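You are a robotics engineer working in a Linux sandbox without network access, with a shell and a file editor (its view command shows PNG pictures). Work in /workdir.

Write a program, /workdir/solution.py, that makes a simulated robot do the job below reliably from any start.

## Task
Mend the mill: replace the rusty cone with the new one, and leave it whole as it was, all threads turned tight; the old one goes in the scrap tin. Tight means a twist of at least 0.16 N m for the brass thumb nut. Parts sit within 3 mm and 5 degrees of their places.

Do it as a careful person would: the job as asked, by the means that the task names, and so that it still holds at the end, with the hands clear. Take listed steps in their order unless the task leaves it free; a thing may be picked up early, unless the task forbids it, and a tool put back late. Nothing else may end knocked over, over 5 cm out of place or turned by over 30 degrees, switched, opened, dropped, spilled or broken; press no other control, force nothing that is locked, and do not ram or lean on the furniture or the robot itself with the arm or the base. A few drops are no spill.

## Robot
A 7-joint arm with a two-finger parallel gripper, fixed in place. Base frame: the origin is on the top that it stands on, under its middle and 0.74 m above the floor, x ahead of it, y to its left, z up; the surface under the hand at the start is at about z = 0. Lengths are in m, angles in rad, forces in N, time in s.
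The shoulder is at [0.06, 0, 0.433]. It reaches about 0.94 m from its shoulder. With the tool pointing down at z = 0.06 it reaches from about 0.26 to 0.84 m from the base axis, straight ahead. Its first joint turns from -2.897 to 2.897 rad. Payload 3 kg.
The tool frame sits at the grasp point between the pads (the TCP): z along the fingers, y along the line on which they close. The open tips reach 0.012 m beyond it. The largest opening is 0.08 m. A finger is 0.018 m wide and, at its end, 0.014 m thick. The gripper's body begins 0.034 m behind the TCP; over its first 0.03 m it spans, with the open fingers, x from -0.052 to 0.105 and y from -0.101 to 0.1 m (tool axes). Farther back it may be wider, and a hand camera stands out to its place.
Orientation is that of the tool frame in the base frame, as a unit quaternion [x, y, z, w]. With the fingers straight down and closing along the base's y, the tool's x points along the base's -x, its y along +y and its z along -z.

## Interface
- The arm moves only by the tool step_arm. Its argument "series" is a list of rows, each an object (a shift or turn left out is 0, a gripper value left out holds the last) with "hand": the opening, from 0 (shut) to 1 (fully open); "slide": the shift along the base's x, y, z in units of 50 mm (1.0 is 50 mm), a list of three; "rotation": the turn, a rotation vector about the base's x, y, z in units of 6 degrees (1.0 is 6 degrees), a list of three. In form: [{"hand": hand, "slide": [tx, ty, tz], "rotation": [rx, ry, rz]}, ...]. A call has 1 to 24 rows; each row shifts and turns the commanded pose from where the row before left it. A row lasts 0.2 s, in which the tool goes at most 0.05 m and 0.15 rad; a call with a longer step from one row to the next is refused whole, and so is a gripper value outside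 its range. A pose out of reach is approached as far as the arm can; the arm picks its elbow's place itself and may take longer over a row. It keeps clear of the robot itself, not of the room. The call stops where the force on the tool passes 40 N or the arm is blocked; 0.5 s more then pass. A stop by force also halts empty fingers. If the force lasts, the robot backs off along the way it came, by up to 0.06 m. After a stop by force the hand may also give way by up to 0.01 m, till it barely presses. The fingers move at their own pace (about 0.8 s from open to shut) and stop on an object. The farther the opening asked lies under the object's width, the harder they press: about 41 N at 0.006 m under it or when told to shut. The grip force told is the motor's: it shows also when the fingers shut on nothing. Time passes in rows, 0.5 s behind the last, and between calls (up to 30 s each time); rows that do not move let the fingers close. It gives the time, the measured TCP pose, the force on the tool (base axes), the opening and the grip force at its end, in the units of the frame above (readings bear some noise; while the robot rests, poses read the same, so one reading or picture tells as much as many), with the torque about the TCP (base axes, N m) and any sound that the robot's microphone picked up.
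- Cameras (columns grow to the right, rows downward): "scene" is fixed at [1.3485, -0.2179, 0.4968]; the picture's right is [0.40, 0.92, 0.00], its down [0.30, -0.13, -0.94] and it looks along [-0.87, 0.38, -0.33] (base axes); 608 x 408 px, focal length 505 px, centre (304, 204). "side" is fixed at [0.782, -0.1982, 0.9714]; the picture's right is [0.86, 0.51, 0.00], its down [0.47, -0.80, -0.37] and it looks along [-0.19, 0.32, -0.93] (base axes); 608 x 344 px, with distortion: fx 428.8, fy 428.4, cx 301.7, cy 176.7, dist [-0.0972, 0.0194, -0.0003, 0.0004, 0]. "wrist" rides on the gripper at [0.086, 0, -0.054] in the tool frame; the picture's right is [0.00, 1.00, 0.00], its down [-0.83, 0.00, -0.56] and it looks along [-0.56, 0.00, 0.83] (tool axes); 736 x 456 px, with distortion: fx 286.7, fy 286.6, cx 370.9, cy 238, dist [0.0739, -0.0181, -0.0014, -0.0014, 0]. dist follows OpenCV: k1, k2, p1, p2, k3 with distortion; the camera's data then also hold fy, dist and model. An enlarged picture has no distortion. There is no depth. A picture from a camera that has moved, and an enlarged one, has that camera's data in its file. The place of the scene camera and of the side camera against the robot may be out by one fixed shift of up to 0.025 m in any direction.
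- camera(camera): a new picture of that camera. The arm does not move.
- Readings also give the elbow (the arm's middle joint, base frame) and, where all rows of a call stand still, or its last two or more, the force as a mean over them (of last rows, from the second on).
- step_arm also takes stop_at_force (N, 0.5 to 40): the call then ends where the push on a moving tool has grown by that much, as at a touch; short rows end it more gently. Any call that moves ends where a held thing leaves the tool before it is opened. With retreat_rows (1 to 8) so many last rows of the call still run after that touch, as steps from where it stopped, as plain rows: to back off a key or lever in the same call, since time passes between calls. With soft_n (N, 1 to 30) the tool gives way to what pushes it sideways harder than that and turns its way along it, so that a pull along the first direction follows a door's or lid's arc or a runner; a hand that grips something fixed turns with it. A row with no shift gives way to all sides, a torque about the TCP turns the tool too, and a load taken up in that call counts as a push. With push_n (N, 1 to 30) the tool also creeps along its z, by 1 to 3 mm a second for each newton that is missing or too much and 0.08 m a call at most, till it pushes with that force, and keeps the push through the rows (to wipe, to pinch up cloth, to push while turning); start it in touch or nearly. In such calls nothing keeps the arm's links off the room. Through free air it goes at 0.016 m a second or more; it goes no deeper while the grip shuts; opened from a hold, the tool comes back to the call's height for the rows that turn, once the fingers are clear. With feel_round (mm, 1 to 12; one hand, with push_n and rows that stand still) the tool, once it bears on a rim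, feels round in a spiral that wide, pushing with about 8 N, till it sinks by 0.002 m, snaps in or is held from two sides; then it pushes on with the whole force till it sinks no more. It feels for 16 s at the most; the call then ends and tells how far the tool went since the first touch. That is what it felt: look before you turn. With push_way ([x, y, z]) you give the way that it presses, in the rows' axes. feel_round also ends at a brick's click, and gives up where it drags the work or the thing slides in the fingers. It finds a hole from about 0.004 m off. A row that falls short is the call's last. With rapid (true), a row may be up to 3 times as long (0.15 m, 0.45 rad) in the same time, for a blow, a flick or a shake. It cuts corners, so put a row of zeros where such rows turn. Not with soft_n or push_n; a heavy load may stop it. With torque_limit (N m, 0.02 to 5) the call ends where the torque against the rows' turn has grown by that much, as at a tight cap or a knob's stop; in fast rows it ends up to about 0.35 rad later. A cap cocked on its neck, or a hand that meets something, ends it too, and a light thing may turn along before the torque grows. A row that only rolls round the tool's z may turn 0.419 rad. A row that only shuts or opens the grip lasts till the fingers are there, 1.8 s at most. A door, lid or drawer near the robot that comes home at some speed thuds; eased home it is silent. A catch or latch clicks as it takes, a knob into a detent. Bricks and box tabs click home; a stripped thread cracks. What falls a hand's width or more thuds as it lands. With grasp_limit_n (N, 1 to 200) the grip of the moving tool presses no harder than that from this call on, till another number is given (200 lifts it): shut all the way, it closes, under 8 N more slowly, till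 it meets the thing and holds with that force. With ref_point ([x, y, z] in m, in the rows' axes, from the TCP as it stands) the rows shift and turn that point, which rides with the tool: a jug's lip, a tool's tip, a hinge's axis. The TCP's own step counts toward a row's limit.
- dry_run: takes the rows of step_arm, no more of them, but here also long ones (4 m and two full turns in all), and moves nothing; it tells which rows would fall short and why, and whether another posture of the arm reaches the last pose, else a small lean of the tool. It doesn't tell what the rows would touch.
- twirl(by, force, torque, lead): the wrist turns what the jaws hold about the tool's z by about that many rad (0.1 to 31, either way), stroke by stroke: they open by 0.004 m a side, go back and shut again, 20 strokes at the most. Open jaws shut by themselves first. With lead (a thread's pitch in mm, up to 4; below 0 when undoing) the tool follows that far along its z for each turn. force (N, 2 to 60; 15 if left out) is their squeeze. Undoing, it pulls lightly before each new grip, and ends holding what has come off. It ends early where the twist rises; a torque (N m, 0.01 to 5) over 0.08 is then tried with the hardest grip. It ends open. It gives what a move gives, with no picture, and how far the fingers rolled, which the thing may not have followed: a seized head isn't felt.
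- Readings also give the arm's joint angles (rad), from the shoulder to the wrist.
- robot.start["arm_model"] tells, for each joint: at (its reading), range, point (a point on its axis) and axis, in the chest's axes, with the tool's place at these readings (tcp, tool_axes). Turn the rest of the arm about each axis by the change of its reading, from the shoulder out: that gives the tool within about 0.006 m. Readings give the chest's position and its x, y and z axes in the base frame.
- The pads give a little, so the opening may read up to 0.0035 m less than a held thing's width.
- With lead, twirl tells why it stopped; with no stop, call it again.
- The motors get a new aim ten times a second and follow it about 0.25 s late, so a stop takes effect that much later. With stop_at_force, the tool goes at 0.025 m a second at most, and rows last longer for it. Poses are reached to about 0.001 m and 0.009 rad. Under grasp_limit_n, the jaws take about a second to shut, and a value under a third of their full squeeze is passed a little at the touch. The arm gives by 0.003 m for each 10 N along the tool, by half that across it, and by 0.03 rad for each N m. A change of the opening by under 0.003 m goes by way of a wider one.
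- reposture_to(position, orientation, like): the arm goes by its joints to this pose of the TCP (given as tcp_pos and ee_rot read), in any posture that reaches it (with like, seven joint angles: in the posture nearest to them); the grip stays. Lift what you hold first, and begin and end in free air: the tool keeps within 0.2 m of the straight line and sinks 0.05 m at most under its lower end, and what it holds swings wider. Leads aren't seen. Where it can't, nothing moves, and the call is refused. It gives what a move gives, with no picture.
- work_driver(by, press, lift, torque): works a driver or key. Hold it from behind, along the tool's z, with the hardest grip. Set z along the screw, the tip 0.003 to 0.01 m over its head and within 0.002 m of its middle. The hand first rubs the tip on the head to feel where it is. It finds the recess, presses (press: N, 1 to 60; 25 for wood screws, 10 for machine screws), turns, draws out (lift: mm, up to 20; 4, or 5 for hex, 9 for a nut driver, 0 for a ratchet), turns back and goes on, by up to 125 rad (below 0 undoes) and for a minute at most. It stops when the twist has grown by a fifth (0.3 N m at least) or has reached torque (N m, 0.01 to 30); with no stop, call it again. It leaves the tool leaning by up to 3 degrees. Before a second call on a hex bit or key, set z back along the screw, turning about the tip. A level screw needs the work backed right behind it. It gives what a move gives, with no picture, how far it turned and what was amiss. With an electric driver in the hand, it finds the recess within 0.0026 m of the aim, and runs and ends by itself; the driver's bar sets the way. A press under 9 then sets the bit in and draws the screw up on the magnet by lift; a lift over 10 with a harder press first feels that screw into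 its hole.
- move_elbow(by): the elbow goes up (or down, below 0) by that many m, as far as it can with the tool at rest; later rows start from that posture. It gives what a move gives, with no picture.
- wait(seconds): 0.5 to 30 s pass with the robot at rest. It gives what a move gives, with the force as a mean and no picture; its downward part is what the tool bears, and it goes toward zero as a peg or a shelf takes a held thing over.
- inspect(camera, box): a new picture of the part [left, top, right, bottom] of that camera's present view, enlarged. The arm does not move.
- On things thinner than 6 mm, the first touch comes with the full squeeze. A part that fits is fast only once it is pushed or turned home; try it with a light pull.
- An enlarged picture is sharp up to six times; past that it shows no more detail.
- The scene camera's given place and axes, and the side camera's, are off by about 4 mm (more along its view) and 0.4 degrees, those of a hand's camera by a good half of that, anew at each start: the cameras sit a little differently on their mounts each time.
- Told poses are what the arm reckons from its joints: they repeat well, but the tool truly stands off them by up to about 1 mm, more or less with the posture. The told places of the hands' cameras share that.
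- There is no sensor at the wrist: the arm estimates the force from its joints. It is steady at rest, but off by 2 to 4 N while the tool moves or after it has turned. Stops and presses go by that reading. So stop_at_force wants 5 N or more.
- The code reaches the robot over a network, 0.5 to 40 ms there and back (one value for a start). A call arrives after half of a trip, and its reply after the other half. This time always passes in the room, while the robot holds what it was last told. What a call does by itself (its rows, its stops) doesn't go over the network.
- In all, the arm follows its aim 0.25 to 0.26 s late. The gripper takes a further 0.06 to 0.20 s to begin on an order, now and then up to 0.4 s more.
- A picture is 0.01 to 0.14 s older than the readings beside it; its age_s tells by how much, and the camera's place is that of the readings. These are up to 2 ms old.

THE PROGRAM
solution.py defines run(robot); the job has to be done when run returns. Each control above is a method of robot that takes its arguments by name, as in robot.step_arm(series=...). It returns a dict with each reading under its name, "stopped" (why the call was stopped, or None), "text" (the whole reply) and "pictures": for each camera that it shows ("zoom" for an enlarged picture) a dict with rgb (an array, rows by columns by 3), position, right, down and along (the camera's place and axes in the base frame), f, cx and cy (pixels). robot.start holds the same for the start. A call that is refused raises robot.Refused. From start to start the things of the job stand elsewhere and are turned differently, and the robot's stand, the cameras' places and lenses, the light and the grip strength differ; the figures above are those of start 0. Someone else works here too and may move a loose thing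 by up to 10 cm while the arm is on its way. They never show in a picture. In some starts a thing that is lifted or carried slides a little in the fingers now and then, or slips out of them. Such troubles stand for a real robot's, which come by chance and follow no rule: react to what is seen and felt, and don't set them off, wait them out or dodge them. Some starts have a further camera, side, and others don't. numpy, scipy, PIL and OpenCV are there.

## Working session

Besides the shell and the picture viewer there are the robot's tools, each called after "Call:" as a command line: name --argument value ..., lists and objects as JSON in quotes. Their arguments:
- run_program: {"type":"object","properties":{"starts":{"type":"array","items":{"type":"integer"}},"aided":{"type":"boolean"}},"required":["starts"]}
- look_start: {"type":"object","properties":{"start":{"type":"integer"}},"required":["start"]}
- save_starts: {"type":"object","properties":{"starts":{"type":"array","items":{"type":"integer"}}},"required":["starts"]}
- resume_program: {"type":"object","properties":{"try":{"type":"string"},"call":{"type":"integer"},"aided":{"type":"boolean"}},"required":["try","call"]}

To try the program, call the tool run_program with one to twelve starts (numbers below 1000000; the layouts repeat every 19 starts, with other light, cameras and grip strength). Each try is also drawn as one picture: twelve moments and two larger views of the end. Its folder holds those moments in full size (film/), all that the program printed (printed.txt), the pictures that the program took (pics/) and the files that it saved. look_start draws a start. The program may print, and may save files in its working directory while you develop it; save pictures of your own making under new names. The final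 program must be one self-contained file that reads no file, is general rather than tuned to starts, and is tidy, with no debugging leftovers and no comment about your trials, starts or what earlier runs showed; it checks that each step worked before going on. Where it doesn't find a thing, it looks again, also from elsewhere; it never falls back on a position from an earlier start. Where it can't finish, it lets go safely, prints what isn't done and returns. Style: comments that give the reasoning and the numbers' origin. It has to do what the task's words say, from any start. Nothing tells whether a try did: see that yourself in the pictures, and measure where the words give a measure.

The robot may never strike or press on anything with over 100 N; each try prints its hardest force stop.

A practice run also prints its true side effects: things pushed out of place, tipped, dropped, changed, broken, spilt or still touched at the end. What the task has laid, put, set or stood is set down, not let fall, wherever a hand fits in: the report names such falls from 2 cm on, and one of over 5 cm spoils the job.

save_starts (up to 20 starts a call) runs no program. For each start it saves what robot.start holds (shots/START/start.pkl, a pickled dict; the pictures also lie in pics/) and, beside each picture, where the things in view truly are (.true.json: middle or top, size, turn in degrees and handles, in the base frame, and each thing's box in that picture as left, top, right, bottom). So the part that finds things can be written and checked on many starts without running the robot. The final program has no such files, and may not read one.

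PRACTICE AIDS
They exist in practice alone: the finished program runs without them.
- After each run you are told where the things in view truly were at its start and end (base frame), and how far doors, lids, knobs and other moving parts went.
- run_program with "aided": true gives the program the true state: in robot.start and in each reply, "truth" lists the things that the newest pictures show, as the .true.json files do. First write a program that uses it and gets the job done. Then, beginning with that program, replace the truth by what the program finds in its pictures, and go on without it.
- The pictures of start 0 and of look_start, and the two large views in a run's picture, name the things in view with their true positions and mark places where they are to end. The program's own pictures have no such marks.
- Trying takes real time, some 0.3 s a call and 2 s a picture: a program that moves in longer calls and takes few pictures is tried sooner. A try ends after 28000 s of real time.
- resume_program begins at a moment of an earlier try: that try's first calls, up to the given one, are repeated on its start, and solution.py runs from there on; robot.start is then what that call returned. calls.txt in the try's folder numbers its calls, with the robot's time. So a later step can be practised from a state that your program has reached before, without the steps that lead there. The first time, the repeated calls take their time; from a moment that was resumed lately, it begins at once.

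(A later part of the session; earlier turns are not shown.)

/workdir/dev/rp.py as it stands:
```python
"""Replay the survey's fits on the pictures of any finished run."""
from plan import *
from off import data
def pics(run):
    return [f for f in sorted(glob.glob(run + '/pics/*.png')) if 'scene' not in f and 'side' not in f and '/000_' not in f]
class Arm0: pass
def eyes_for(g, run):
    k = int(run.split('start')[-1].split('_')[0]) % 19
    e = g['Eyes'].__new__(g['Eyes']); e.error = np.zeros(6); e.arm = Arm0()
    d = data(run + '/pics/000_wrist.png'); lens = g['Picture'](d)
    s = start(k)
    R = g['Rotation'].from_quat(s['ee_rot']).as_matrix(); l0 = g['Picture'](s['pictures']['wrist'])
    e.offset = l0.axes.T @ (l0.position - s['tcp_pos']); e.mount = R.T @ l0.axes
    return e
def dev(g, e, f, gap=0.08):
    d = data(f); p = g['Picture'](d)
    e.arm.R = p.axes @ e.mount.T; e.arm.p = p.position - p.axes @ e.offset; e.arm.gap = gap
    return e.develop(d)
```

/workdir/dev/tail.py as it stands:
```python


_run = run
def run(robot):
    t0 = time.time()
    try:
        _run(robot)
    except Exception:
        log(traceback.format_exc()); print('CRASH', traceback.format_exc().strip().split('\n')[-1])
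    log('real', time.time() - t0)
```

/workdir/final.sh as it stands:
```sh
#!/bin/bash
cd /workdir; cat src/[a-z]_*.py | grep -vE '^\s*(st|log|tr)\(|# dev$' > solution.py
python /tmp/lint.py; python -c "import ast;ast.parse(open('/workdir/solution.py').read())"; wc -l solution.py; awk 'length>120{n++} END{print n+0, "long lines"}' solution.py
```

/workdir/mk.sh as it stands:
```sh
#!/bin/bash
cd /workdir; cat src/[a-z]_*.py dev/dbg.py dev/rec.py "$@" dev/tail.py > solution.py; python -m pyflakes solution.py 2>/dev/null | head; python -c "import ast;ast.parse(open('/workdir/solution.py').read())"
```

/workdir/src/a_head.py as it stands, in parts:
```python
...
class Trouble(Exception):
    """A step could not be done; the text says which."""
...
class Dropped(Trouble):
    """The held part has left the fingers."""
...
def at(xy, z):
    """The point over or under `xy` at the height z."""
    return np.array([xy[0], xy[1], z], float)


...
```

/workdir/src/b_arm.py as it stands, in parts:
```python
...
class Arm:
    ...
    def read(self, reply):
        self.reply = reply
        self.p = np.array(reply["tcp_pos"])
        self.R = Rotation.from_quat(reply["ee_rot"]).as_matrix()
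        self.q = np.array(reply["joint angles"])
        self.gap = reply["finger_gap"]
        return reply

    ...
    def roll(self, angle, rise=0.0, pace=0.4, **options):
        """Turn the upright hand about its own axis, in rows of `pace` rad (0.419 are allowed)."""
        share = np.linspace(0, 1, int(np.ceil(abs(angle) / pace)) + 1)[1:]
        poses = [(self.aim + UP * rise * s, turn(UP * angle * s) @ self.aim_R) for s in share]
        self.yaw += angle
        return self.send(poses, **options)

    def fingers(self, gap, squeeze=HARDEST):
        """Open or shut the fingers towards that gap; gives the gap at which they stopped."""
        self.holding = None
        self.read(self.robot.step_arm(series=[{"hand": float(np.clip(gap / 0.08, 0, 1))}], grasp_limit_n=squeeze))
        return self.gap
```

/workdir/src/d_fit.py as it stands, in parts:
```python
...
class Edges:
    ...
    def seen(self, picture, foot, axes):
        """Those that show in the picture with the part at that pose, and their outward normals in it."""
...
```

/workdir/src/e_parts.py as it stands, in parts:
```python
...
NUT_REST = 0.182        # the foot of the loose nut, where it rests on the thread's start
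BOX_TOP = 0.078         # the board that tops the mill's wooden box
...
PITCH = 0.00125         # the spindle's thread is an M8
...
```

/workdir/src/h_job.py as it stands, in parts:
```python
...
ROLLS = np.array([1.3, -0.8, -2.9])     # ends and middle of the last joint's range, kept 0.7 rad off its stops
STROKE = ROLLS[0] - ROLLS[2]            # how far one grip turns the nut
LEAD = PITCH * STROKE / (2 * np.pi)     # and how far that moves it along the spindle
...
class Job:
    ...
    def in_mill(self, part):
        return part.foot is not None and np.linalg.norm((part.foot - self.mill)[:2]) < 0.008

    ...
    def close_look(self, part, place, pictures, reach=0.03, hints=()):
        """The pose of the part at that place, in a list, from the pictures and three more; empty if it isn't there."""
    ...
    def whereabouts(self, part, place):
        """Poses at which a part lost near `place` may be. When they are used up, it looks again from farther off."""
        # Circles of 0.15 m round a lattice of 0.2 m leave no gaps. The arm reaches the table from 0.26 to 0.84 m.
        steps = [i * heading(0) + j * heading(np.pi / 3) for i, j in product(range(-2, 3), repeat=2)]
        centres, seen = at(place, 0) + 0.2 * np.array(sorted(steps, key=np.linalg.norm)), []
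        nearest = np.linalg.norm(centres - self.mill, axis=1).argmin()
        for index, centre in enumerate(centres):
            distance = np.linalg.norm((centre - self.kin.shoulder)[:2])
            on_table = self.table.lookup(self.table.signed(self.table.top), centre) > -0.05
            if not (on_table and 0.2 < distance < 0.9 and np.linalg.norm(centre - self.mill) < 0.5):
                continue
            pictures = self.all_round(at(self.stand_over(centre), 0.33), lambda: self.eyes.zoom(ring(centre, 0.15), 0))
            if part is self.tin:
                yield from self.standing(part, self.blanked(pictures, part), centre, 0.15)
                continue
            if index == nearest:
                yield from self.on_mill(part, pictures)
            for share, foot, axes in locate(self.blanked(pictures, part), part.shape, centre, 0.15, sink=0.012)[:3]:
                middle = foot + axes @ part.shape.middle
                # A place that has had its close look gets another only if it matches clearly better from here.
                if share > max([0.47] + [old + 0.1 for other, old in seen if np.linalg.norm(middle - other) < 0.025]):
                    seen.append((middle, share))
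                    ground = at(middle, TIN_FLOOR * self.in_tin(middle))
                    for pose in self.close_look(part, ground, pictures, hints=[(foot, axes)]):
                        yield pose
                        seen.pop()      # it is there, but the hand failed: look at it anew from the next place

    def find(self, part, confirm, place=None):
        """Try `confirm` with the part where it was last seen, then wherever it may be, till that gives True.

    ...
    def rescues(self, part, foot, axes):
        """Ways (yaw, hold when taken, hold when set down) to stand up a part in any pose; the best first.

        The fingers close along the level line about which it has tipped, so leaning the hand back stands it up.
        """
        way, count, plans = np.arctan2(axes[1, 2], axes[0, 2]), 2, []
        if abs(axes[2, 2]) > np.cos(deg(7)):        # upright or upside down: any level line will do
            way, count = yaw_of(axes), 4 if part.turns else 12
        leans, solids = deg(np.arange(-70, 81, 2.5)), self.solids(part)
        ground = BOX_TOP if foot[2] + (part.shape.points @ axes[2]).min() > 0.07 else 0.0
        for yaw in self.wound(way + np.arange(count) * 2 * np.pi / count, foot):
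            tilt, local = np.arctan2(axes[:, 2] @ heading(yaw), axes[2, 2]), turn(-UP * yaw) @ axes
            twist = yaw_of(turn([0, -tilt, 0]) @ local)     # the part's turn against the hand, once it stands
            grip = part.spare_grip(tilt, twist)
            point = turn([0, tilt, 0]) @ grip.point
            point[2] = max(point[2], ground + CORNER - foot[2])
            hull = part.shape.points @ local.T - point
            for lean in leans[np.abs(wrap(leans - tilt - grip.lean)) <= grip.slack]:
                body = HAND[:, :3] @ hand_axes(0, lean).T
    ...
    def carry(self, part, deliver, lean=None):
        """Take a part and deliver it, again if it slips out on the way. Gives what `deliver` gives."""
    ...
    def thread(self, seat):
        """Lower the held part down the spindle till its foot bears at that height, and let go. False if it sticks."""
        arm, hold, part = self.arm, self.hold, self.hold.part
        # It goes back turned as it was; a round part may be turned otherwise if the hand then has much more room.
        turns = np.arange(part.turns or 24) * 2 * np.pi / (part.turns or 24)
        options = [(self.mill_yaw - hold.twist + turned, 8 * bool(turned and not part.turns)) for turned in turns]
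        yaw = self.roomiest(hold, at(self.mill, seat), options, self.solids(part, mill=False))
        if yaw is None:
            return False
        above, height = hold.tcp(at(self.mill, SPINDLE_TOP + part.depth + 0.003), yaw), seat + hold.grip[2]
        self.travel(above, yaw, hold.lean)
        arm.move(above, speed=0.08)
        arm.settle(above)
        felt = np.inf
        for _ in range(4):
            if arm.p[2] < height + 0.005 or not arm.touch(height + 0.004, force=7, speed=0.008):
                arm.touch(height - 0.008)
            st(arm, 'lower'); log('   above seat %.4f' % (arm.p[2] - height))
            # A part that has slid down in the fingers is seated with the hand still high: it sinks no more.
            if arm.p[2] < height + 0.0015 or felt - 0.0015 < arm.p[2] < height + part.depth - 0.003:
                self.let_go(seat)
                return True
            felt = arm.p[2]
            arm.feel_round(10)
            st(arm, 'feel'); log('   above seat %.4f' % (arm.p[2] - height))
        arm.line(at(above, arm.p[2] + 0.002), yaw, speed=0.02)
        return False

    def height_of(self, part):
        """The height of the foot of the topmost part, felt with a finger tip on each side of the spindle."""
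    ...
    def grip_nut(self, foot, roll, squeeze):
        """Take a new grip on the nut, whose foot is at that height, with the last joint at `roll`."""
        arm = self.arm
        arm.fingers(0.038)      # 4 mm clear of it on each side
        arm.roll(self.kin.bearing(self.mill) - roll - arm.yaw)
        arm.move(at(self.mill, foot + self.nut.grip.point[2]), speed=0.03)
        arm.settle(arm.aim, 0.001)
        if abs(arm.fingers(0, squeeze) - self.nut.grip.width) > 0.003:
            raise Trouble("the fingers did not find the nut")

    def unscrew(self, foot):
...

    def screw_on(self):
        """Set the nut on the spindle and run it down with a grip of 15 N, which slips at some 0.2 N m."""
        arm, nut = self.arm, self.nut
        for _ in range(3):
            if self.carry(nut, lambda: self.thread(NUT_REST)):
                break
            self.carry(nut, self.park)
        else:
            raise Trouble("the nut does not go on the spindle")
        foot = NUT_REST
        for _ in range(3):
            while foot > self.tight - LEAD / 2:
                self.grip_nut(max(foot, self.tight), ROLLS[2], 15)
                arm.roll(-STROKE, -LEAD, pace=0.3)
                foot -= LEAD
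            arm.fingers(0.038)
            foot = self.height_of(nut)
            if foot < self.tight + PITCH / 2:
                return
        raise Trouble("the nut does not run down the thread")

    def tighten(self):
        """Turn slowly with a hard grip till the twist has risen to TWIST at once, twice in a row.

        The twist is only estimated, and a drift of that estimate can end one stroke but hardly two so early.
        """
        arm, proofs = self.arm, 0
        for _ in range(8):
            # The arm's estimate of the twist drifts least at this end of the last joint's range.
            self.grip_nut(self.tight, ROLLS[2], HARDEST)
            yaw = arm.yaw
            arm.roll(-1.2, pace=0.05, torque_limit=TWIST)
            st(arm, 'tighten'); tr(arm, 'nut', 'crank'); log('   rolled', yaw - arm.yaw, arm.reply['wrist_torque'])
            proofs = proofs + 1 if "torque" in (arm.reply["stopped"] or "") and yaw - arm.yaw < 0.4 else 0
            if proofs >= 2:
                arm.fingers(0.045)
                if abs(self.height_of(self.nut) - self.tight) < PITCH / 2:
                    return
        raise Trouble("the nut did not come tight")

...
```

```bash
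cd /workdir && for r in 092_start10016 092_start10017 092_start10021; do python - $r <<'E'
import sys
L=[l.split() for l in open('runs/%s/calls.txt'%sys.argv[1]) if l[0].isdigit()]
k=max(i for i,l in enumerate(L) if l[-1]=='inspect')
print(sys.argv[1],' '.join('%.1f'%(float(L[i][1])-float(L[i-1][1])) for i in range(k+1,k+32)))
E
done; python - <<'E'
L=[l.split() for l in open('/workdir/runs/092_start10015/calls.txt') if l[0].isdigit()]
k=max(i for i,l in enumerate(L) if l[-1]=='inspect')
print('10015',' '.join('%s:%.1f'%(L[i][0],float(L[i][1])-float(L[i-1][1])) for i in range(k+1,len(L))))
E
sed -n 1,134p src/h_job.py | grep -v "^\s*\(st\|log\|tr\)("
```

```text
092_start10016 0.8 2.9 0.7 0.8 0.7 1.0 3.6 3.1 1.0 2.7 2.0 1.2 0.8 1.1 1.0 2.1 0.8 0.7 1.4 3.5 1.2 2.7 0.8 1.3 3.6 0.9 2.8 0.7 0.8 1.5 3.6
092_start10017 0.8 0.8 2.9 0.8 1.1 3.6 5.3 0.8 0.9 0.8 2.7 1.8 1.3 0.7 1.0 0.9 2.2 0.7 1.4 3.7 1.5 2.7 0.8 1.3 3.6 0.9 2.8 0.7 0.8 1.3 3.7
092_start10021 0.7 2.9 1.1 3.6 5.3 0.9 0.7 0.7 0.8 2.7 1.8 1.3 0.7 1.2 0.9 2.1 0.7 1.3 3.5 1.4 2.7 0.7 0.7 1.5 3.5 0.9 2.7 0.8 1.5 3.5 0.9
10015 315:0.8 316:2.9 317:0.7 318:0.7 319:0.7 320:1.4 321:4.3 322:5.4 323:3.3 324:1.7 325:0.7 326:0.7 327:0.7 328:0.7 329:2.7 330:1.6 331:1.2 332:0.8 333:0.8 334:0.9 335:2.8 336:0.6 337:3.3 338:0.9 339:2.5


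# ---------------------------------------------------------------------------------------------
# The job
# ---------------------------------------------------------------------------------------------

ROLLS = np.array([1.3, -0.8, -2.9])     # ends and middle of the last joint's range, kept 0.7 rad off its stops
STROKE = ROLLS[0] - ROLLS[2]            # how far one grip turns the nut
LEAD = PITCH * STROKE / (2 * np.pi)     # and how far that moves it along the spindle
TWIST = 0.3                             # N m: the 0.16 asked for, with room for the error of the arm's estimate
LOOKOUT = 0.42                          # from this height the camera sees the table for 0.5 m round
BACK = 0.05                             # how far the fingers are drawn back from a part that they have stood up


class Job:
    def __init__(self, robot):
        self.robot, self.arm = robot, Arm(robot)
        self.eyes, self.kin = Eyes(robot, self.arm), self.arm.kin
        self.parts = make_parts()
        self.nut, self.crank, self.lid, self.hopper, self.rusty, self.new, self.tin, self.body = self.parts
        self.mill, self.mill_yaw = None, 0.0        # the foot of the spindle's axis, and the way the crank points
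        self.views, self.table = [], None           # the pictures that fix that axis, and the map round it
        self.hold = None                            # how the part that was last taken sits in the hand
        self.tight = None                           # the height of the tight nut's foot, as felt before undoing it
        self.kept = []                              # room on the table that is kept free, as solids

    # ----- Getting about -----

    def wound(self, yaw, place):
        """The same direction, with the whole turns that bring the last joint nearest to its middle."""
        middle = self.kin.bearing(place) - ROLLS[1]
        return middle + wrap(yaw - middle)

    def in_mill(self, part):
        return part.foot is not None and np.linalg.norm((part.foot - self.mill)[:2]) < 0.008

    def others(self, but):
        return [part for part in self.parts if part is not but and part.foot is not None]

    def solids(self, but, mill=True):
        """The solids that the hand has to miss; without the mill's own if the hand works on it."""
        hollow = but.foot is not None and self.in_tin(but.foot)
        return [solid for part in self.others(but) if mill or not self.in_mill(part)
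                for solid in part.placed(TIN_WALLS if hollow and part is self.tin else None)]

    def judge(self, hold, foot, yaw, solids):
        """The room of hand and forearm with the part at `foot`, and the joints' margin; both 0 if that can't be done.

        The room is a cautious one, below 0 over the leaflet's foot. The limit is its face, which leans back by 27
        degrees: a slope of 0.4 stays clear of that.
        """
        tcp = hold.tcp(foot, yaw)
        postures = [self.kin.posture(at(tcp, z), yaw, hold.lean) for z in (tcp[2], TALL)]
        if any(q is None for q in postures) or headroom(tcp[2], hold.lean) < 0:
            return 0.0, 0.0
        hand, forearm = hand_balls(tcp, yaw, hold.lean, hold.opening), self.kin.forearm(postures[0])
        room, limit = (min(self.table.clearance(*balls, solids, slope) for balls in (hand, forearm))
                       for slope in (0.0, 0.4))
        if limit < 0 or np.any(forearm[0][:, 2] < forearm[1] + 0.01):
            return 0.0, 0.0
        return room, min(map(self.kin.margin, postures))

    def travel(self, place, yaw, lean=0.0):
        """Straight up, then across to above `place`, as low as lets the hand and its load clear everything."""
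        arm, hangs = self.arm, self.hold.hangs if self.arm.holding else 0.0
        legs = [(*arm.aim[:2], arm.yaw, arm.lean), (*place[:2], yaw, lean)]
        if abs(lean - arm.lean) > 0.01 and abs(yaw - arm.yaw) > 0.5:        # only the upright hand can turn all round
            legs[1:1] = [(*self.within_reach(at(leg, 0))[:2], leg[2], 0.0) for leg in legs if abs(leg[3]) > 0.01]
        way = np.vstack([np.linspace(start, end, 12) for start, end in zip(legs, legs[1:])])
        # The finger tips clear the crank's knob (0.197 m) by 0.035 m, and a load clears the spindle by 8 mm.
        height = max(0.245, SPINDLE_TOP + 0.008 + hangs)
        if np.abs(way[:, 3]).max() > deg(47):       # the wrist then hangs lower than the fingers
            height = TALL + 0.1
        elif (self.table.lookup(self.table.air, way).min() < 0.09
              or min(self.table.clearance(*hand_balls(at(pose, height), *pose[2:], 0.05), []) for pose in way) < 0.02):
            height = TALL + max(0.02, hangs)
        if arm.aim[2] < height - 0.002:
            arm.move(at(arm.aim, height), speed=0.08)
        for leg in legs[1:]:
            arm.move(at(leg, height), *leg[2:])
            arm.raise_elbow()

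    def within_reach(self, place):
        """The nearest place at which the hand can turn all round: 0.4 to 0.66 m from the shoulder's axis.

        It also stays within 0.34 m of the mill: the camera sweeps 0.13 m more, and the wall may be only 0.5 m off.
        """
        off = at(place - self.mill, 0)
        place = place - off * (1 - 0.34 / max(np.linalg.norm(off), 0.34))
        distance = np.clip(np.linalg.norm((place - self.kin.shoulder)[:2]), 0.4, 0.66)
        return at(self.kin.shoulder + distance * heading(self.kin.bearing(place)), place[2])

    def stand_over(self, place):
        """Take the hand as nearly over that place as it can turn all round; a long way leads round the robot."""
        start, goal = self.kin.bearing(self.arm.aim), self.kin.bearing(place)
        for way in np.linspace(start, goal, int(abs(goal - start) / 1.2) + 2)[1:-1]:
            self.travel(self.kin.shoulder + 0.5 * heading(way), way)
        self.travel(self.within_reach(place), goal)
        return self.arm.aim

    def attempt(self, action):
        """Gives what the action gives; False, with the hand back up, if the empty hand is blocked on its way."""
        try:
            return action()
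        except Blocked:
            if self.arm.holding:
                raise
            self.arm.line(at(self.arm.aim, TALL + 0.05), speed=0.05)
            return False

    def orbit(self, place):
        """Three enlarged pictures of that place, taken at a slant of 40 degrees from three sides."""
        arm, pictures, height = self.arm, [], TALL + 0.02
        arm.move(at(arm.aim, max(arm.aim[2], height)))
        back = min(0.67 * (height - place[2]), 0.55 * np.linalg.norm((place - self.kin.shoulder)[:2]))
        for way in self.kin.bearing(place) - ROLLS[1] + np.array([1.8, 0, -1.8]):
            view = self.within_reach(at(place, height) - back * heading(way))
            yaw = self.wound(np.arctan2(*(place - view)[1::-1]), view)
            arm.move(view, np.clip(yaw, *self.kin.bearing(view) - ROLLS[::2] + [-0.3, 0.3]), 0.0)
            arm.raise_elbow()
            pictures.append(self.eyes.zoom(ring(place + UP * 0.02, 0.07), 0.01, finest=1700))
        return pictures

    def all_round(self, place, take):
        """Three pictures from that place, which between them see all sides."""
        arm, pictures = self.arm, []
        arm.move(place, lean=0.0)
        yaws = self.kin.bearing(place) - ROLLS
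        for yaw in sorted(yaws, reverse=bool(arm.yaw > yaws[1])):
            arm.roll(yaw - arm.yaw, pace=0.25)
            pictures.append(take())
        if place[2] > TALL:
            arm.raise_elbow()
        return pictures
```

```bash
cd /workdir && cat dev/dbg.py | cut -c1-200; sed -n '/^def locate/,/^def /p' src/d_fit.py src/f_eyes.py src/e_parts.py | head -70; sed -n '/def check/,/^    def \|^def \|^class /p' src/f_eyes.py | head -50; grep -n "NUT_SHAPE =" -A4 src/e_parts.py; grep -n "LID_SHAPE =" -A5 src/e_parts.py
```

```text
import pickle, time, traceback
np.set_printoptions(precision=4, suppress=True, linewidth=170)
_log = open('log.txt', 'w')
def log(*a):
    print(*a, file=_log, flush=True)
TRUTH = {}
def note(reply):
    for t in reply.get('truth', []): TRUTH[t['name']] = t
def tr(arm, *names):
    for t in arm.reply.get('truth', []):
        if any(n in t['name'] for n in names): log('   TRUE', t['name'], t.get('centre'), t['yaw'], t.get('tilt'), t.get('foot_top_z'))
def tru(arm, name):
    return TRUTH.get(name)
def st(arm, tag=''):
    r = arm.reply
    log('%-10s' % tag, arm.p, 'yaw %.1f' % np.degrees(arm.yaw), 'F', r['ft_force'], 'gap', r['finger_gap'], 'q', np.round(arm.q, 1), 't', r['clock'], (r['stopped'] or '')[:60])
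_old_read = Arm.read
_seen = {}
def _read(self, reply):
    _old_read(self, reply); note(reply)
    if reply.get('stopped') and 'changed by' not in reply['stopped'] and 'torque' not in reply['stopped'] and 'it sank' not in reply['stopped']:
        log('   STOP', reply['stopped'][:150], '| tcp', self.p, 't', reply['clock'], 'gap', self.gap, 'in', ' '.join(f.name for f in traceback.extract_stack()[-8:-1]))
    h = str(getattr(self.holding, 'name', self.holding))
    for t in reply.get('truth', []):
        if 'centre' not in t and 'top' not in t: continue
        c = np.array(t.get('centre', t.get('top'))); n = t['name']; yaw = t['yaw']; tilt = t.get('tilt', 0)
        held = bool(self.holding) and n.endswith(h)
        if held:
            c = self.R.T @ (c - self.p); yaw = np.degrees(wrap(deg(yaw) - np.arctan2(-self.R[0, 1], self.R[1, 1])))
        old = _seen.get(n)
        if old is None or old[0] != held:
            _seen[n] = (held, c, yaw, tilt)
            if old is not None: log('   #', n, 'HELD' if held else 'free', np.round(c, 4), 'yaw %.0f tilt %s' % (yaw, tilt), 't', reply['clock'])
        elif np.linalg.norm(c - old[1]) > 0.0022 or (abs(wrap(deg(yaw - old[2]))) > deg(4) and 'nut' not in n) or abs(tilt - old[3]) > 3:
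            log('   #', n, 'SLID' if held else 'MOVED', np.round(c, 4), 'by', np.round(c - old[1], 4), 'yaw %.0f tilt %s' % (yaw, tilt), 't', reply['clock'], 'tcp', self.p, 'gap', self.gap)
            _seen[n] = (held, c, yaw, tilt)
    return reply
Arm.read = _read
def locate(pictures, shape, centre, reach, sink, hints=()):
    """The poses (share found, foot, axes) that a part which may lean or lie has near `centre`, the likeliest first.

    None of them reaches more than `sink` below the centre's height. `hints` are poses that are tried as well.
    """
    found = [refine(pictures, shape, *pose) for pose in hints]
    for tilt in shape.tilts:
        turned = [axes @ turn(deg(tilt)) for _, axes in upright(0 if shape.round and tilt[1] in (0, 180) else 1)]
        poses = [(shape.resting(axes), axes) for axes in turned]
        for pose in sightings(pictures, shape, poses, centre, reach, step=0.003, cap=30, least=0.25):
            found.append(refine(pictures, shape, *pose))
    # Seen from above, a part looks much the same either way up; but the wrong way up it sinks into the ground.
    found = [pose for pose in found if pose[1][2] + (shape.points @ pose[2][2]).min() > centre[2] - sink]
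    return sorted(found, key=lambda pose: -pose[0])


# ---------------------------------------------------------------------------------------------
# The wrist camera
# ---------------------------------------------------------------------------------------------

FOUND = 0.55        # share of a part's edges that must show for it to count as seen

# A finger's tip and its upper part, each between two layers (z in the tool frame, inner y, outer y from the pad).
FINGER = ((0.012, 0.0, 0.014), (-0.009, 0.0, 0.015)), ((-0.009, 0.002, 0.016), (-0.04, 0.006, 0.03))


def level(foot, yaw):
    def check(self, part, span):
        """Enlarge a level part within `span` of where it is taken to be. If it is there, note its exact pose."""
        picture = self.zoom(part.foot + part.edges.points @ turn(UP * part.yaw).T, span + 0.008)
        x, share = fit(picture, part.edges, level(part.foot, part.yaw), [span, span] + [0.12] * bool(part.turns))
        self.share = share  # dev
        if share >= FOUND:
            part.foot, part.yaw = part.foot + at(x, 0), part.yaw + sum(x[2:])
        return share >= FOUND


def best_yaw(pictures, edges, foot, low=0.0, high=2 * np.pi):
63:NUT_SHAPE = Shape(tipped(0, 25, 90, 180), 35,
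64-                  [drum(BRASS, (0, 0.0072), (0.006, 0.0072)), drum(BRASS, (0.006, 0.0146), (0.016, 0.0146))],
65-                  top=[(DARK, 0.016, 0.0042)], underside=[(DARK, 0, 0.0042), (ANY, 0, 0.0072)])
66-CRANK_SHAPE = Shape(tipped(0, -20, 20, -164) + [(angle, 0, 0) for angle in (-90, 90)], 35,
67-                    [drum(DARK, (0, 0.015), (0.016, 0.015)),
70:LID_SHAPE = Shape(tipped(0, 15, 33, 165, 180), 82,
71-                  [drum(BLUE, (0, 0.0385), (0.006, 0.0385)), drum(BLUE, (0.006, 0.0457), (0.0085, 0.0457)),
72-                   drum(BLUE, (0.0085, 0.015), (0.023, 0.015))],
73-                  top=[(DARK, 0.023, 0.0105), (ANY, 0.023, 0.015)],
74-                  underside=[(DARK, 0.006, 0.0105), (ANY, 0, 0.0355), (ANY, 0, 0.0385)])
75-HOPPER_SHAPE = Shape(tipped(0, 11, 28, 47, 66, 165, 180), 25,
```

```bash
cd /workdir/dev && python mkres.py 092_start10015 '
def show(tag):
    t = TRUTH.get("brass thumb nut", {}); c = TRUTH.get("new cone", {})
    print(tag, "tcp", a.p, "yaw %.0f" % np.degrees(a.yaw), "F", a.reply["ft_force"], "gap", a.gap, "nut", t.get("centre"), t.get("tilt"), "cone", c.get("centre"), (a.reply["stopped"] or "")[:40])
old = Arm.read
def read(self, reply):
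    old(self, reply); show("  call"); return reply
Arm.read = read
a.read(robot.camera(camera="wrist")); print("mill", j.mill)
put(j.crank, *TRUTH["mill crank"]["centre"][:2], 0.157, TRUTH["mill crank"]["yaw"])
j.rusty.foot = at(j.tin.foot, TIN_FLOOR); j.new.foot = j.mill + UP * j.new.seat
j.take(Hold(j.nut, 0.0)); height = NUT_REST + j.hold.grip[2]; print("height", height)
if not a.touch(height + 0.004, force=7, speed=0.008):
    a.touch(height - 0.008)
j.let_go(NUT_REST)
robot.camera(camera="wrist")
j.grip_nut(NUT_REST, ROLLS[2], 15)
' && cd .. && ./mk.sh dev/eres.py
```

```text
(no output)
```

Call:
resume_program --try "092_start10015" --call 328 --aided true

```text
start 10015: the program ran to its end; ended at 584 s after 2 calls; force stops 0; side effects: pm nut is still touched; picture: runs/093_start10015/film.png
truly, at the start (base frame, m): new cone middle [0.648, 0.04, 0.045], turned 80.0 degrees; brass hopper middle [0.5, 0.12, 0.117], turned 0.0 degrees; hopper lid middle [0.5, 0.12, 0.146], turned 0.0 degrees; mill crank middle [0.535, 0.12, 0.176], turned 0.0 degrees; brass thumb nut middle [0.5, 0.12, 0.182], turned 0.0 degrees; scrap top [0.711, 0.179, 0.004], turned 83.0 degrees
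truly, at the end (base frame, m): new cone middle [0.5, 0.119, 0.128], turned 89.0 degrees; brass hopper middle [0.5, 0.12, 0.117], turned 0.0 degrees; hopper lid middle [0.5, 0.12, 0.146], turned 0.0 degrees; mill crank middle [0.535, 0.119, 0.176], turned -1.0 degrees; brass thumb nut middle [0.499, 0.122, 0.212], turned 179.0 degrees; rusty cone middle [0.712, 0.178, 0.049], turned -177.0 degrees; scrap top [0.711, 0.179, 0.004], turned 83.0 degrees; scrap tin middle [0.711, 0.179, 0.015], turned 83.0 degrees; poppy mill leaflet middle [0.496, 0.46, 0.133], turned -1.0 degrees
CRASH KeyError: 'tcp_pos'
```

```bash
cd /workdir && sed -i 's/a.read(robot.camera(camera="wrist")); print/note(robot.camera(camera="wrist")); show("start"); print/' dev/eres.py && ./mk.sh dev/eres.py
```

```text
(no output)
```

Call:
resume_program --try "092_start10015" --call 328 --aided true

```text
start 10015: the program ran to its end; ended at 599 s after 12 calls; force stops 0; side effects: none; picture: runs/094_start10015/film.png
truly, at the start (base frame, m): new cone middle [0.648, 0.04, 0.045], turned 80.0 degrees; brass hopper middle [0.5, 0.12, 0.117], turned 0.0 degrees; hopper lid middle [0.5, 0.12, 0.146], turned 0.0 degrees; mill crank middle [0.535, 0.12, 0.176], turned 0.0 degrees; brass thumb nut middle [0.5, 0.12, 0.182], turned 0.0 degrees; scrap top [0.711, 0.179, 0.004], turned 83.0 degrees
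truly, at the end (base frame, m): new cone middle [0.5, 0.119, 0.128], turned 89.0 degrees; brass hopper middle [0.5, 0.12, 0.117], turned 0.0 degrees; hopper lid middle [0.5, 0.12, 0.146], turned 0.0 degrees; mill crank middle [0.535, 0.119, 0.176], turned -1.0 degrees; brass thumb nut middle [0.507, 0.349, 0.015], turned 53.0 degrees; rusty cone middle [0.712, 0.178, 0.049], turned -177.0 degrees; scrap top [0.711, 0.179, 0.004], turned 83.0 degrees; scrap tin middle [0.711, 0.179, 0.015], turned 83.0 degrees; poppy mill leaflet middle [0.496, 0.46, 0.133], turned -1.0 degrees
start tcp [0.5002 0.1192 0.2163] yaw -61 F [-2.4, -3.5, -3.0] gap 0.0287 nut [0.499, 0.122, 0.212] 0 cone [0.5, 0.119, 0.128] 
mill [0.4997 0.1202 0.    ]
height 0.196
  call tcp [0.5    0.1204 0.2002] yaw -61 F [0.5, 0.3, 0.2] gap 0.0287 nut [0.499, 0.123, 0.196] 0 cone [0.5, 0.119, 0.128] 
  call tcp [0.5003 0.1203 0.1973] yaw -61 F [-0.9, 0.1, -0.3] gap 0.0287 nut [0.499, 0.123, 0.193] 0 cone [0.5, 0.119, 0.128] stopped in row 5: the force on the tool 
  call tcp [0.5003 0.1202 0.1973] yaw -61 F [-0.3, 0.0, 0.4] gap 0.0287 nut [0.499, 0.123, 0.193] 0 cone [0.5, 0.119, 0.128] stopped in row 4: the force on the tool 
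  call tcp [0.5002 0.1202 0.1981] yaw -61 F [0.2, -0.5, -0.7] gap 0.0287 nut [0.499, 0.123, 0.194] 0 cone [0.5, 0.119, 0.128] 
  call tcp [0.5002 0.1202 0.1979] yaw -61 F [0.7, 0.2, 0.7] gap 0.0447 nut [0.471, 0.302, 0.017] 92 cone [0.5, 0.119, 0.128] 
  call tcp [0.5002 0.1202 0.1979] yaw -61 F [0.9, 0.3, 0.9] gap 0.0377 nut [0.507, 0.349, 0.015] 90 cone [0.5, 0.119, 0.128] 
  call tcp [0.4997 0.1201 0.198 ] yaw 181 F [2.6, 2.8, 1.6] gap 0.0377 nut [0.507, 0.349, 0.015] 90 cone [0.5, 0.119, 0.128] 
  call tcp [0.4996 0.1199 0.1956] yaw 181 F [2.9, 3.4, 2.6] gap 0.0377 nut [0.507, 0.349, 0.015] 90 cone [0.5, 0.119, 0.128] 
  call tcp [0.4996 0.1196 0.1955] yaw 181 F [2.3, 2.1, 2.5] gap 0.0075 nut [0.507, 0.349, 0.015] 90 cone [0.5, 0.119, 0.128] 
CRASH <run_path>.Trouble: the fingers did not find the nut
```

```bash
cd /workdir/dev && python mkres.py 092_start10015 '
def show(tag):
    t = TRUTH.get("brass thumb nut", {}); c = TRUTH.get("new cone", {})
    print(tag, "tcp", a.p, "t", a.reply["clock"], "gap", a.gap, "nut", t.get("centre"), t.get("tilt"), "cone", c.get("centre"), c.get("tilt"))
note(robot.camera(camera="wrist"))
j.take(Hold(j.nut, 0.0)); height = NUT_REST + j.hold.grip[2]
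for d in ((0, 0), (0.001, -0.0033), (0.0005, -0.0015), (0, 0.002), (0.001, -0.0033)):
    above = at(j.mill + np.array([*d, 0]), 0.205)
    a.line(at(a.aim, 0.205), speed=0.02); a.move(above); a.settle(above)
    if not a.touch(height + 0.004, force=7, speed=0.008):
        a.touch(height - 0.008)
    show("touch %s" % (d,))
    a.feel_round(10); show("   felt"); print("     ", a.reply["stopped"])
    a.touch(height - 0.008); show("   touch")
j.let_go(NUT_REST); show("let go")
j.grip_nut(NUT_REST, ROLLS[2], 15); show("regrip")
' && cd .. && ./mk.sh dev/eres.py; grep -n "^class .*Trouble\|^class Trouble" -A2 src/*.py
```

```text
src/a_head.py:31:class Trouble(Exception):
src/a_head.py-32-    """A step could not be done; the text says which."""
src/a_head.py-33-
--
src/a_head.py:35:class Blocked(Trouble):
src/a_head.py-36-    """A move did not arrive."""
src/a_head.py-37-
--
src/a_head.py:39:class Dropped(Trouble):
src/a_head.py-40-    """The held part has left the fingers."""
src/a_head.py-41-
```

Call:
resume_program --try "092_start10015" --call 328 --aided true

```text
start 10015: the program ran to its end; ended at 671 s after 54 calls; force stops 0; side effects: pm nut is still touched; picture: runs/095_start10015/film.png
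truly, at the start (base frame, m): new cone middle [0.648, 0.04, 0.045], turned 80.0 degrees; brass hopper middle [0.5, 0.12, 0.117], turned 0.0 degrees; hopper lid middle [0.5, 0.12, 0.146], turned 0.0 degrees; mill crank middle [0.535, 0.12, 0.176], turned 0.0 degrees; brass thumb nut middle [0.5, 0.12, 0.182], turned 0.0 degrees; scrap top [0.711, 0.179, 0.004], turned 83.0 degrees
truly, at the end (base frame, m): new cone middle [0.5, 0.119, 0.128], turned 89.0 degrees; brass hopper middle [0.5, 0.12, 0.117], turned 0.0 degrees; hopper lid middle [0.5, 0.12, 0.146], turned 0.0 degrees; mill crank middle [0.535, 0.119, 0.176], turned -1.0 degrees; brass thumb nut middle [0.5, 0.12, 0.19], turned 179.0 degrees; rusty cone middle [0.712, 0.178, 0.049], turned -177.0 degrees; scrap top [0.711, 0.179, 0.004], turned 83.0 degrees; scrap tin middle [0.711, 0.179, 0.015], turned 83.0 degrees; poppy mill leaflet middle [0.496, 0.46, 0.133], turned -1.0 degrees
touch (0, 0) tcp [0.5    0.1202 0.1972] t 590.8 gap 0.0287 nut [0.499, 0.123, 0.193] 0 cone [0.5, 0.119, 0.128] 0
   felt tcp [0.5012 0.1173 0.1939] t 598.6 gap 0.0287 nut [0.5, 0.12, 0.19] 0 cone [0.5, 0.119, 0.128] 0
      stopped in row 3: it sank and bears again, or is held from two sides; the commanded pose is now the measured one
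   touch tcp [0.5012 0.1173 0.1939] t 600.7 gap 0.0287 nut [0.5, 0.12, 0.19] 0 cone [0.5, 0.119, 0.128] 0
touch (0.001, -0.0033) tcp [0.5012 0.1174 0.1943] t 609.2 gap 0.0287 nut [0.5, 0.12, 0.19] 0 cone [0.5, 0.119, 0.128] 0
   felt tcp [0.5012 0.1174 0.1943] t 615.0 gap 0.0287 nut [0.5, 0.12, 0.19] 0 cone [0.5, 0.119, 0.128] 0
      stopped in row 3: it sank and bears again, or is held from two sides; the commanded pose is now the measured one
   touch tcp [0.5012 0.1174 0.1943] t 617.4 gap 0.0287 nut [0.5, 0.12, 0.19] 0 cone [0.5, 0.119, 0.128] 0
touch (0.0005, -0.0015) tcp [0.5009 0.1181 0.1951] t 624.0 gap 0.0287 nut [0.5, 0.12, 0.19] 0 cone [0.5, 0.119, 0.128] 0
   felt tcp [0.501  0.1181 0.195 ] t 629.3 gap 0.0287 nut [0.5, 0.12, 0.19] 0 cone [0.5, 0.119, 0.128] 0
      stopped in row 3: it sank and bears again, or is held from two sides; the commanded pose is now the measured one
   touch tcp [0.501  0.1181 0.195 ] t 631.7 gap 0.0287 nut [0.5, 0.12, 0.19] 0 cone [0.5, 0.119, 0.128] 0
touch (0, 0.002) tcp [0.4995 0.1222 0.1983] t 638.1 gap 0.0287 nut [0.498, 0.124, 0.193] 0 cone [0.5, 0.119, 0.128] 0
   felt tcp [0.5007 0.1183 0.1952] t 647.1 gap 0.0287 nut [0.5, 0.12, 0.19] 0 cone [0.5, 0.119, 0.128] 0
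      stopped in row 3: it sank and bears again, or is held from two sides; the commanded pose is now the measured one
   touch tcp [0.5007 0.1183 0.1952] t 649.5 gap 0.0287 nut [0.5, 0.12, 0.19] 0 cone [0.5, 0.119, 0.128] 0
touch (0.001, -0.0033) tcp [0.5012 0.1171 0.1973] t 656.4 gap 0.0287 nut [0.5, 0.119, 0.192] 0 cone [0.5, 0.119, 0.128] 0
   felt tcp [0.5011 0.1178 0.1954] t 661.1 gap 0.0287 nut [0.5, 0.12, 0.19] 0 cone [0.5, 0.119, 0.128] 0
      stopped in row 3: it sank and bears again, or is held from two sides; the commanded pose is now the measured one
   touch tcp [0.5011 0.1178 0.1954] t 663.5 gap 0.0287 nut [0.5, 0.12, 0.19] 0 cone [0.5, 0.119, 0.128] 0
let go tcp [0.5011 0.1179 0.1964] t 665.1 gap 0.0447 nut [0.5, 0.12, 0.19] 0 cone [0.5, 0.119, 0.128] 0
regrip tcp [0.4997 0.1198 0.196 ] t 671.1 gap 0.0291 nut [0.5, 0.12, 0.19] 0 cone [0.5, 0.119, 0.128] 0
```

```bash
cd /workdir && sed -n 5,16p src/e_parts.py && grep -n "CORNER =" src/*.py && python - <<'E'
p='src/h_job.py'; s=open(p).read()
def rep(a,b):
    global s
    assert s.count(a)==1,(s.count(a),a); s=s.replace(a,b)
rep("""            # A part that has slid down in the fingers is seated with the hand still high: it sinks no more.
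            if arm.p[2] < height + 0.0015 or felt - 0.0015 < arm.p[2] < height + part.depth - 0.003:
""","""            # The nut goes only 3 mm onto the spindle, too little to tell by the hand's height, so it is always felt in.
            low = arm.p[2] < height + 0.0015 and (part is not self.nut or felt < np.inf)
            # A part that has slid down in the fingers is seated with the hand still high: it sinks no more.
            if low or felt - 0.0015 < arm.p[2] < height + part.depth - 0.003:
""")
rep("""            raise Trouble("the fingers did not find the nut")
""","""            raise Dropped("the nut is not on the spindle")
""")
a=s.index("    def screw_on(self):"); b=s.index("    def tighten(self):")
s=s[:a]+'''    def run_down(self):
        """Run the held nut down the spindle with a grip of 15 N, which slips at some 0.2 N m. False if it won't go on."""
        if not self.thread(NUT_REST):
            return False
        arm, foot = self.arm, NUT_REST
        for _ in range(3):
            while foot > self.tight - LEAD / 2:
                self.grip_nut(max(foot, self.tight), ROLLS[2], 15)
                arm.roll(-STROKE, -LEAD, pace=0.3)
                foot -= LEAD
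            arm.fingers(0.038)
            foot = self.height_of(self.nut)
            if foot < self.tight + PITCH / 2:
                return True
        raise Trouble("the nut does not run down the thread")

    def screw_on(self):
        """Fetch the nut and screw it on. If it won't go on, it is set down and taken anew."""
        for _ in range(3):
            if self.carry(self.nut, self.run_down):
                return
            self.carry(self.nut, self.park)
        raise Trouble("the nut does not go on the spindle")

'''+s[b:]
rep('''"""Run the held nut down the spindle with a grip of 15 N, which slips at some 0.2 N m. False if it won't go on."""''','''"""Run the held nut down the thread with a grip of 15 N, which slips at some 0.2 N m. False if it sticks."""''')
rep("""                        seen.pop()      # it is there, but the hand failed: look at it anew from the next place
""","""                        seen.pop()      # it is there, but the hand failed: look at it anew from the next place
            if index == nearest and part is self.nut and self.in_mill(self.lid):    # it is small enough to lie on it
                yield from self.close_look(part, at(self.mill, LID_TOP), [], 0.05)
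""")
rep("""        ground = BOX_TOP if foot[2] + (part.shape.points @ axes[2]).min() > 0.07 else 0.0
""","""        lowest = foot[2] + (part.shape.points @ axes[2]).min()
        ground = max([0.0] + [top for top in (BOX_TOP, LID_TOP) if lowest > top - 0.013])       # what it lies on
""")
open(p,'w').write(s)
E
grep -n "BOX_TOP =" src/*.py
```

```text
# ---------------------------------------------------------------------------------------------

TIPS = 0.0125           # how far the finger tips reach past the TCP
CORNER = 0.0155         # and how far below it the corner of a leaning finger may be
SPINDLE_TOP = 0.185
NUT_REST = 0.182        # the foot of the loose nut, where it rests on the thread's start
BOX_TOP = 0.078         # the board that tops the mill's wooden box
TIN_FLOOR = 0.004
PITCH = 0.00125         # the spindle's thread is an M8


def wall(radius, low, high, cue, count=48):
src/e_parts.py:8:CORNER = 0.0155         # and how far below it the corner of a leaning finger may be
src/e_parts.py:11:BOX_TOP = 0.078         # the board that tops the mill's wooden box
```

```bash
cd /workdir && sed -i 's/if lowest > top - 0.013\])       # what it lies on/if lowest > top - 0.008])       # what it lies on/' src/h_job.py && sed -i 's/^BOX_TOP = 0.078 .*/&\nLID_TOP = 0.143         # the flat of the mounted lid, round its knob/' src/e_parts.py && ./final.sh && diff bak/final6.py solution.py; cp solution.py bak/final7.py; cd dev && python mkres.py 092_start10015 '
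note(robot.camera(camera="wrist"))
j.rusty.foot = at(j.tin.foot, TIN_FLOOR); j.new.foot = j.mill + UP * j.new.seat; j.nut.foot = j.mill + UP * NUT_REST
if a.gap > 0.025:
    j.take(Hold(j.nut, 0.0)); height = NUT_REST + j.hold.grip[2]; real = j.thread
    def once(seat):
        j.thread = real
        if not a.touch(height + 0.004, force=7, speed=0.008):
            a.touch(height - 0.008)
        j.let_go(seat); return True
    j.thread = once
j.screw_on(); j.tighten(); j.stand_clear(); print("done")
' && cd .. && ./mk.sh dev/eres.py
```

```text
unused top ['run']
unused methods []
unread attrs set()
unused local posed {'eye'}
UNDEFINED top angle
UNDEFINED top x
UNDEFINED top y
UNDEFINED top z
1865 solution.py
0 long lines
614a615
> LID_TOP = 0.143         # the flat of the mounted lid, round its knob
1285a1287,1288
>             if index == nearest and part is self.nut and self.in_mill(self.lid):    # it is small enough to lie on it
>                 yield from self.close_look(part, at(self.mill, LID_TOP), [], 0.05)
1409c1412,1413
<         ground = BOX_TOP if foot[2] + (part.shape.points @ axes[2]).min() > 0.07 else 0.0
---
>         lowest = foot[2] + (part.shape.points @ axes[2]).min()
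>         ground = max([0.0] + [top for top in (BOX_TOP, LID_TOP) if lowest > top - 0.008])       # what it lies on
1672a1677,1678
>             # The nut goes only 3 mm onto the spindle, too little to tell by the hand's height, so it is always felt in.
>             low = arm.p[2] < height + 0.0015 and (part is not self.nut or felt < np.inf)
1674c1680
<             if arm.p[2] < height + 0.0015 or felt - 0.0015 < arm.p[2] < height + part.depth - 0.003:
---
>             if low or felt - 0.0015 < arm.p[2] < height + part.depth - 0.003:
1756c1762
<             raise Trouble("the fingers did not find the nut")
---
>             raise Dropped("the nut is not on the spindle")
1771,1780c1777,1781
<     def screw_on(self):
<         """Set the nut on the spindle and run it down with a grip of 15 N, which slips at some 0.2 N m."""
<         arm, nut = self.arm, self.nut
<         for _ in range(3):
<             if self.carry(nut, lambda: self.thread(NUT_REST)):
<                 break
<             self.carry(nut, self.park)
<         else:
<             raise Trouble("the nut does not go on the spindle")
<         foot = NUT_REST
---
>     def run_down(self):
>         """Run the held nut down the thread with a grip of 15 N, which slips at some 0.2 N m. False if it sticks."""
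>         if not self.thread(NUT_REST):
>             return False
>         arm, foot = self.arm, NUT_REST
1787c1788
<             foot = self.height_of(nut)
---
>             foot = self.height_of(self.nut)
1789c1790
<                 return
---
>                 return True
1790a1792,1799
> 
>     def screw_on(self):
>         """Fetch the nut and screw it on. If it won't go on, it is set down and taken anew."""
>         for _ in range(3):
>             if self.carry(self.nut, self.run_down):
>                 return
>             self.carry(self.nut, self.park)
>         raise Trouble("the nut does not go on the spindle")
```

Call:
resume_program --try "092_start10015" --call 328 --aided true

```text
start 10015: the program ran to its end; ended at 906 s after 194 calls; force stops 0; side effects: none; picture: runs/096_start10015/film.png
truly, at the start (base frame, m): new cone middle [0.648, 0.04, 0.045], turned 80.0 degrees; brass hopper middle [0.5, 0.12, 0.117], turned 0.0 degrees; hopper lid middle [0.5, 0.12, 0.146], turned 0.0 degrees; mill crank middle [0.535, 0.12, 0.176], turned 0.0 degrees; brass thumb nut middle [0.5, 0.12, 0.182], turned 0.0 degrees; scrap top [0.711, 0.179, 0.004], turned 83.0 degrees
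truly, at the end (base frame, m): brass hopper middle [0.5, 0.12, 0.117], turned 0.0 degrees; hopper lid middle [0.5, 0.12, 0.146], turned 0.0 degrees; mill crank middle [0.535, 0.119, 0.176], turned -1.0 degrees; brass thumb nut middle [0.5, 0.12, 0.182], turned 1.0 degrees; rusty cone middle [0.712, 0.178, 0.049], turned -177.0 degrees; scrap top [0.711, 0.179, 0.004], turned 83.0 degrees; scrap tin middle [0.711, 0.179, 0.015], turned 83.0 degrees; poppy mill leaflet middle [0.496, 0.46, 0.133], turned -1.0 degrees
the nut is not on the spindle
looking for the nut
done
```

Call:
resume_program --try "092_start10015" --call 339 --aided true

```text
start 10015: the program ran to its end; ended at 1034 s after 230 calls; force stops 1, the hardest at 40 N; side effects: none; picture: runs/097_start10015/film.png
truly, at the start (base frame, m): new cone middle [0.648, 0.04, 0.045], turned 80.0 degrees; brass hopper middle [0.5, 0.12, 0.117], turned 0.0 degrees; hopper lid middle [0.5, 0.12, 0.146], turned 0.0 degrees; mill crank middle [0.535, 0.12, 0.176], turned 0.0 degrees; brass thumb nut middle [0.5, 0.12, 0.182], turned 0.0 degrees; scrap top [0.711, 0.179, 0.004], turned 83.0 degrees
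truly, at the end (base frame, m): brass hopper middle [0.5, 0.12, 0.117], turned 0.0 degrees; hopper lid middle [0.5, 0.12, 0.146], turned 0.0 degrees; mill crank middle [0.535, 0.119, 0.176], turned -1.0 degrees; brass thumb nut middle [0.5, 0.12, 0.182], turned -8.0 degrees; rusty cone middle [0.712, 0.178, 0.049], turned -177.0 degrees; scrap top [0.711, 0.179, 0.004], turned 83.0 degrees; scrap tin middle [0.711, 0.179, 0.015], turned 83.0 degrees; poppy mill leaflet middle [0.496, 0.46, 0.133], turned -1.0 degrees
looking for the nut
looking for the nut
done
```

```bash
cd /workdir && grep -n "STOP\|#" runs/097_start10015/log.txt | cut -c1-260 | head -30; cp bak/final7.py solution.py; rm -rf bak/src14; cp -r src bak/src14
```

```text
7:   STOP stopped in row 1: the force on the tool passed its limit at 40 N (the readings are from after the stop); the commanded pose is now the measured one | tcp [0.4996 0.12   0.1974] t 644.9 gap 0.0 in find attempt <lambda> g pick grasp fingers
24:   # brass thumb nut HELD [-0.0061  0.0002  0.0047] yaw 141 tilt 180 t 712.4
25:   # brass thumb nut SLID [-0.0057 -0.0003  0.0045] by [ 0.0004 -0.0005 -0.0003] yaw 123 tilt 122 t 715.3 tcp [0.4693 0.1514 0.3795] gap 0.0289
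26:   # brass thumb nut SLID [-0.0059 -0.0001  0.0039] by [-0.0002  0.0002 -0.0006] yaw 93 tilt 92 t 722.2 tcp [ 0.6499 -0.075   0.3794] gap 0.0289
27:   # brass thumb nut free [ 0.641 -0.07   0.015] yaw -172 tilt 90 t 734.4
43:   # brass thumb nut HELD [-0.0048  0.      0.0022] yaw -105 tilt 90 t 797.9
44:   # brass thumb nut SLID [-0.005  -0.      0.0016] by [-0.0002 -0.     -0.0006] yaw -178 tilt 32 t 800.8 tcp [ 0.5276 -0.0081  0.3799] gap 0.0286
45:   # brass thumb nut free [ 0.529 -0.015  0.008] yaw 105 tilt 0 t 813.5
51:   STOP stopped in row 12: the arm was blocked (forearm on something outside); the commanded pose is now the measured one | tcp [ 0.5298 -0.0147  0.0176] t 841.5 gap 0.0445 in <lambda> g pick grasp touch line send
52:   STOP stopped in row 3: the arm was blocked (forearm on something outside); the commanded pose is now the measured one | tcp [ 0.53   -0.0147  0.0176] t 842.5 gap 0.0445 in <lambda> g pick grasp touch line send
56:   # brass thumb nut HELD [-0.0001 -0.0003  0.0116] yaw -8 tilt 1 t 850.4
63:   # brass thumb nut free [0.5  0.12 0.19] yaw -7 tilt 0 t 878.2
64:   # brass thumb nut MOVED [0.5   0.12  0.187] by [ 0.     0.    -0.003] yaw -8 tilt 0 t 908.1 tcp [0.5    0.1197 0.1933] gap 0.0296
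65:   # brass thumb nut MOVED [0.5   0.12  0.184] by [ 0.     0.    -0.003] yaw 111 tilt 0 t 948.0 tcp [0.5    0.1198 0.1895] gap 0.0296
```

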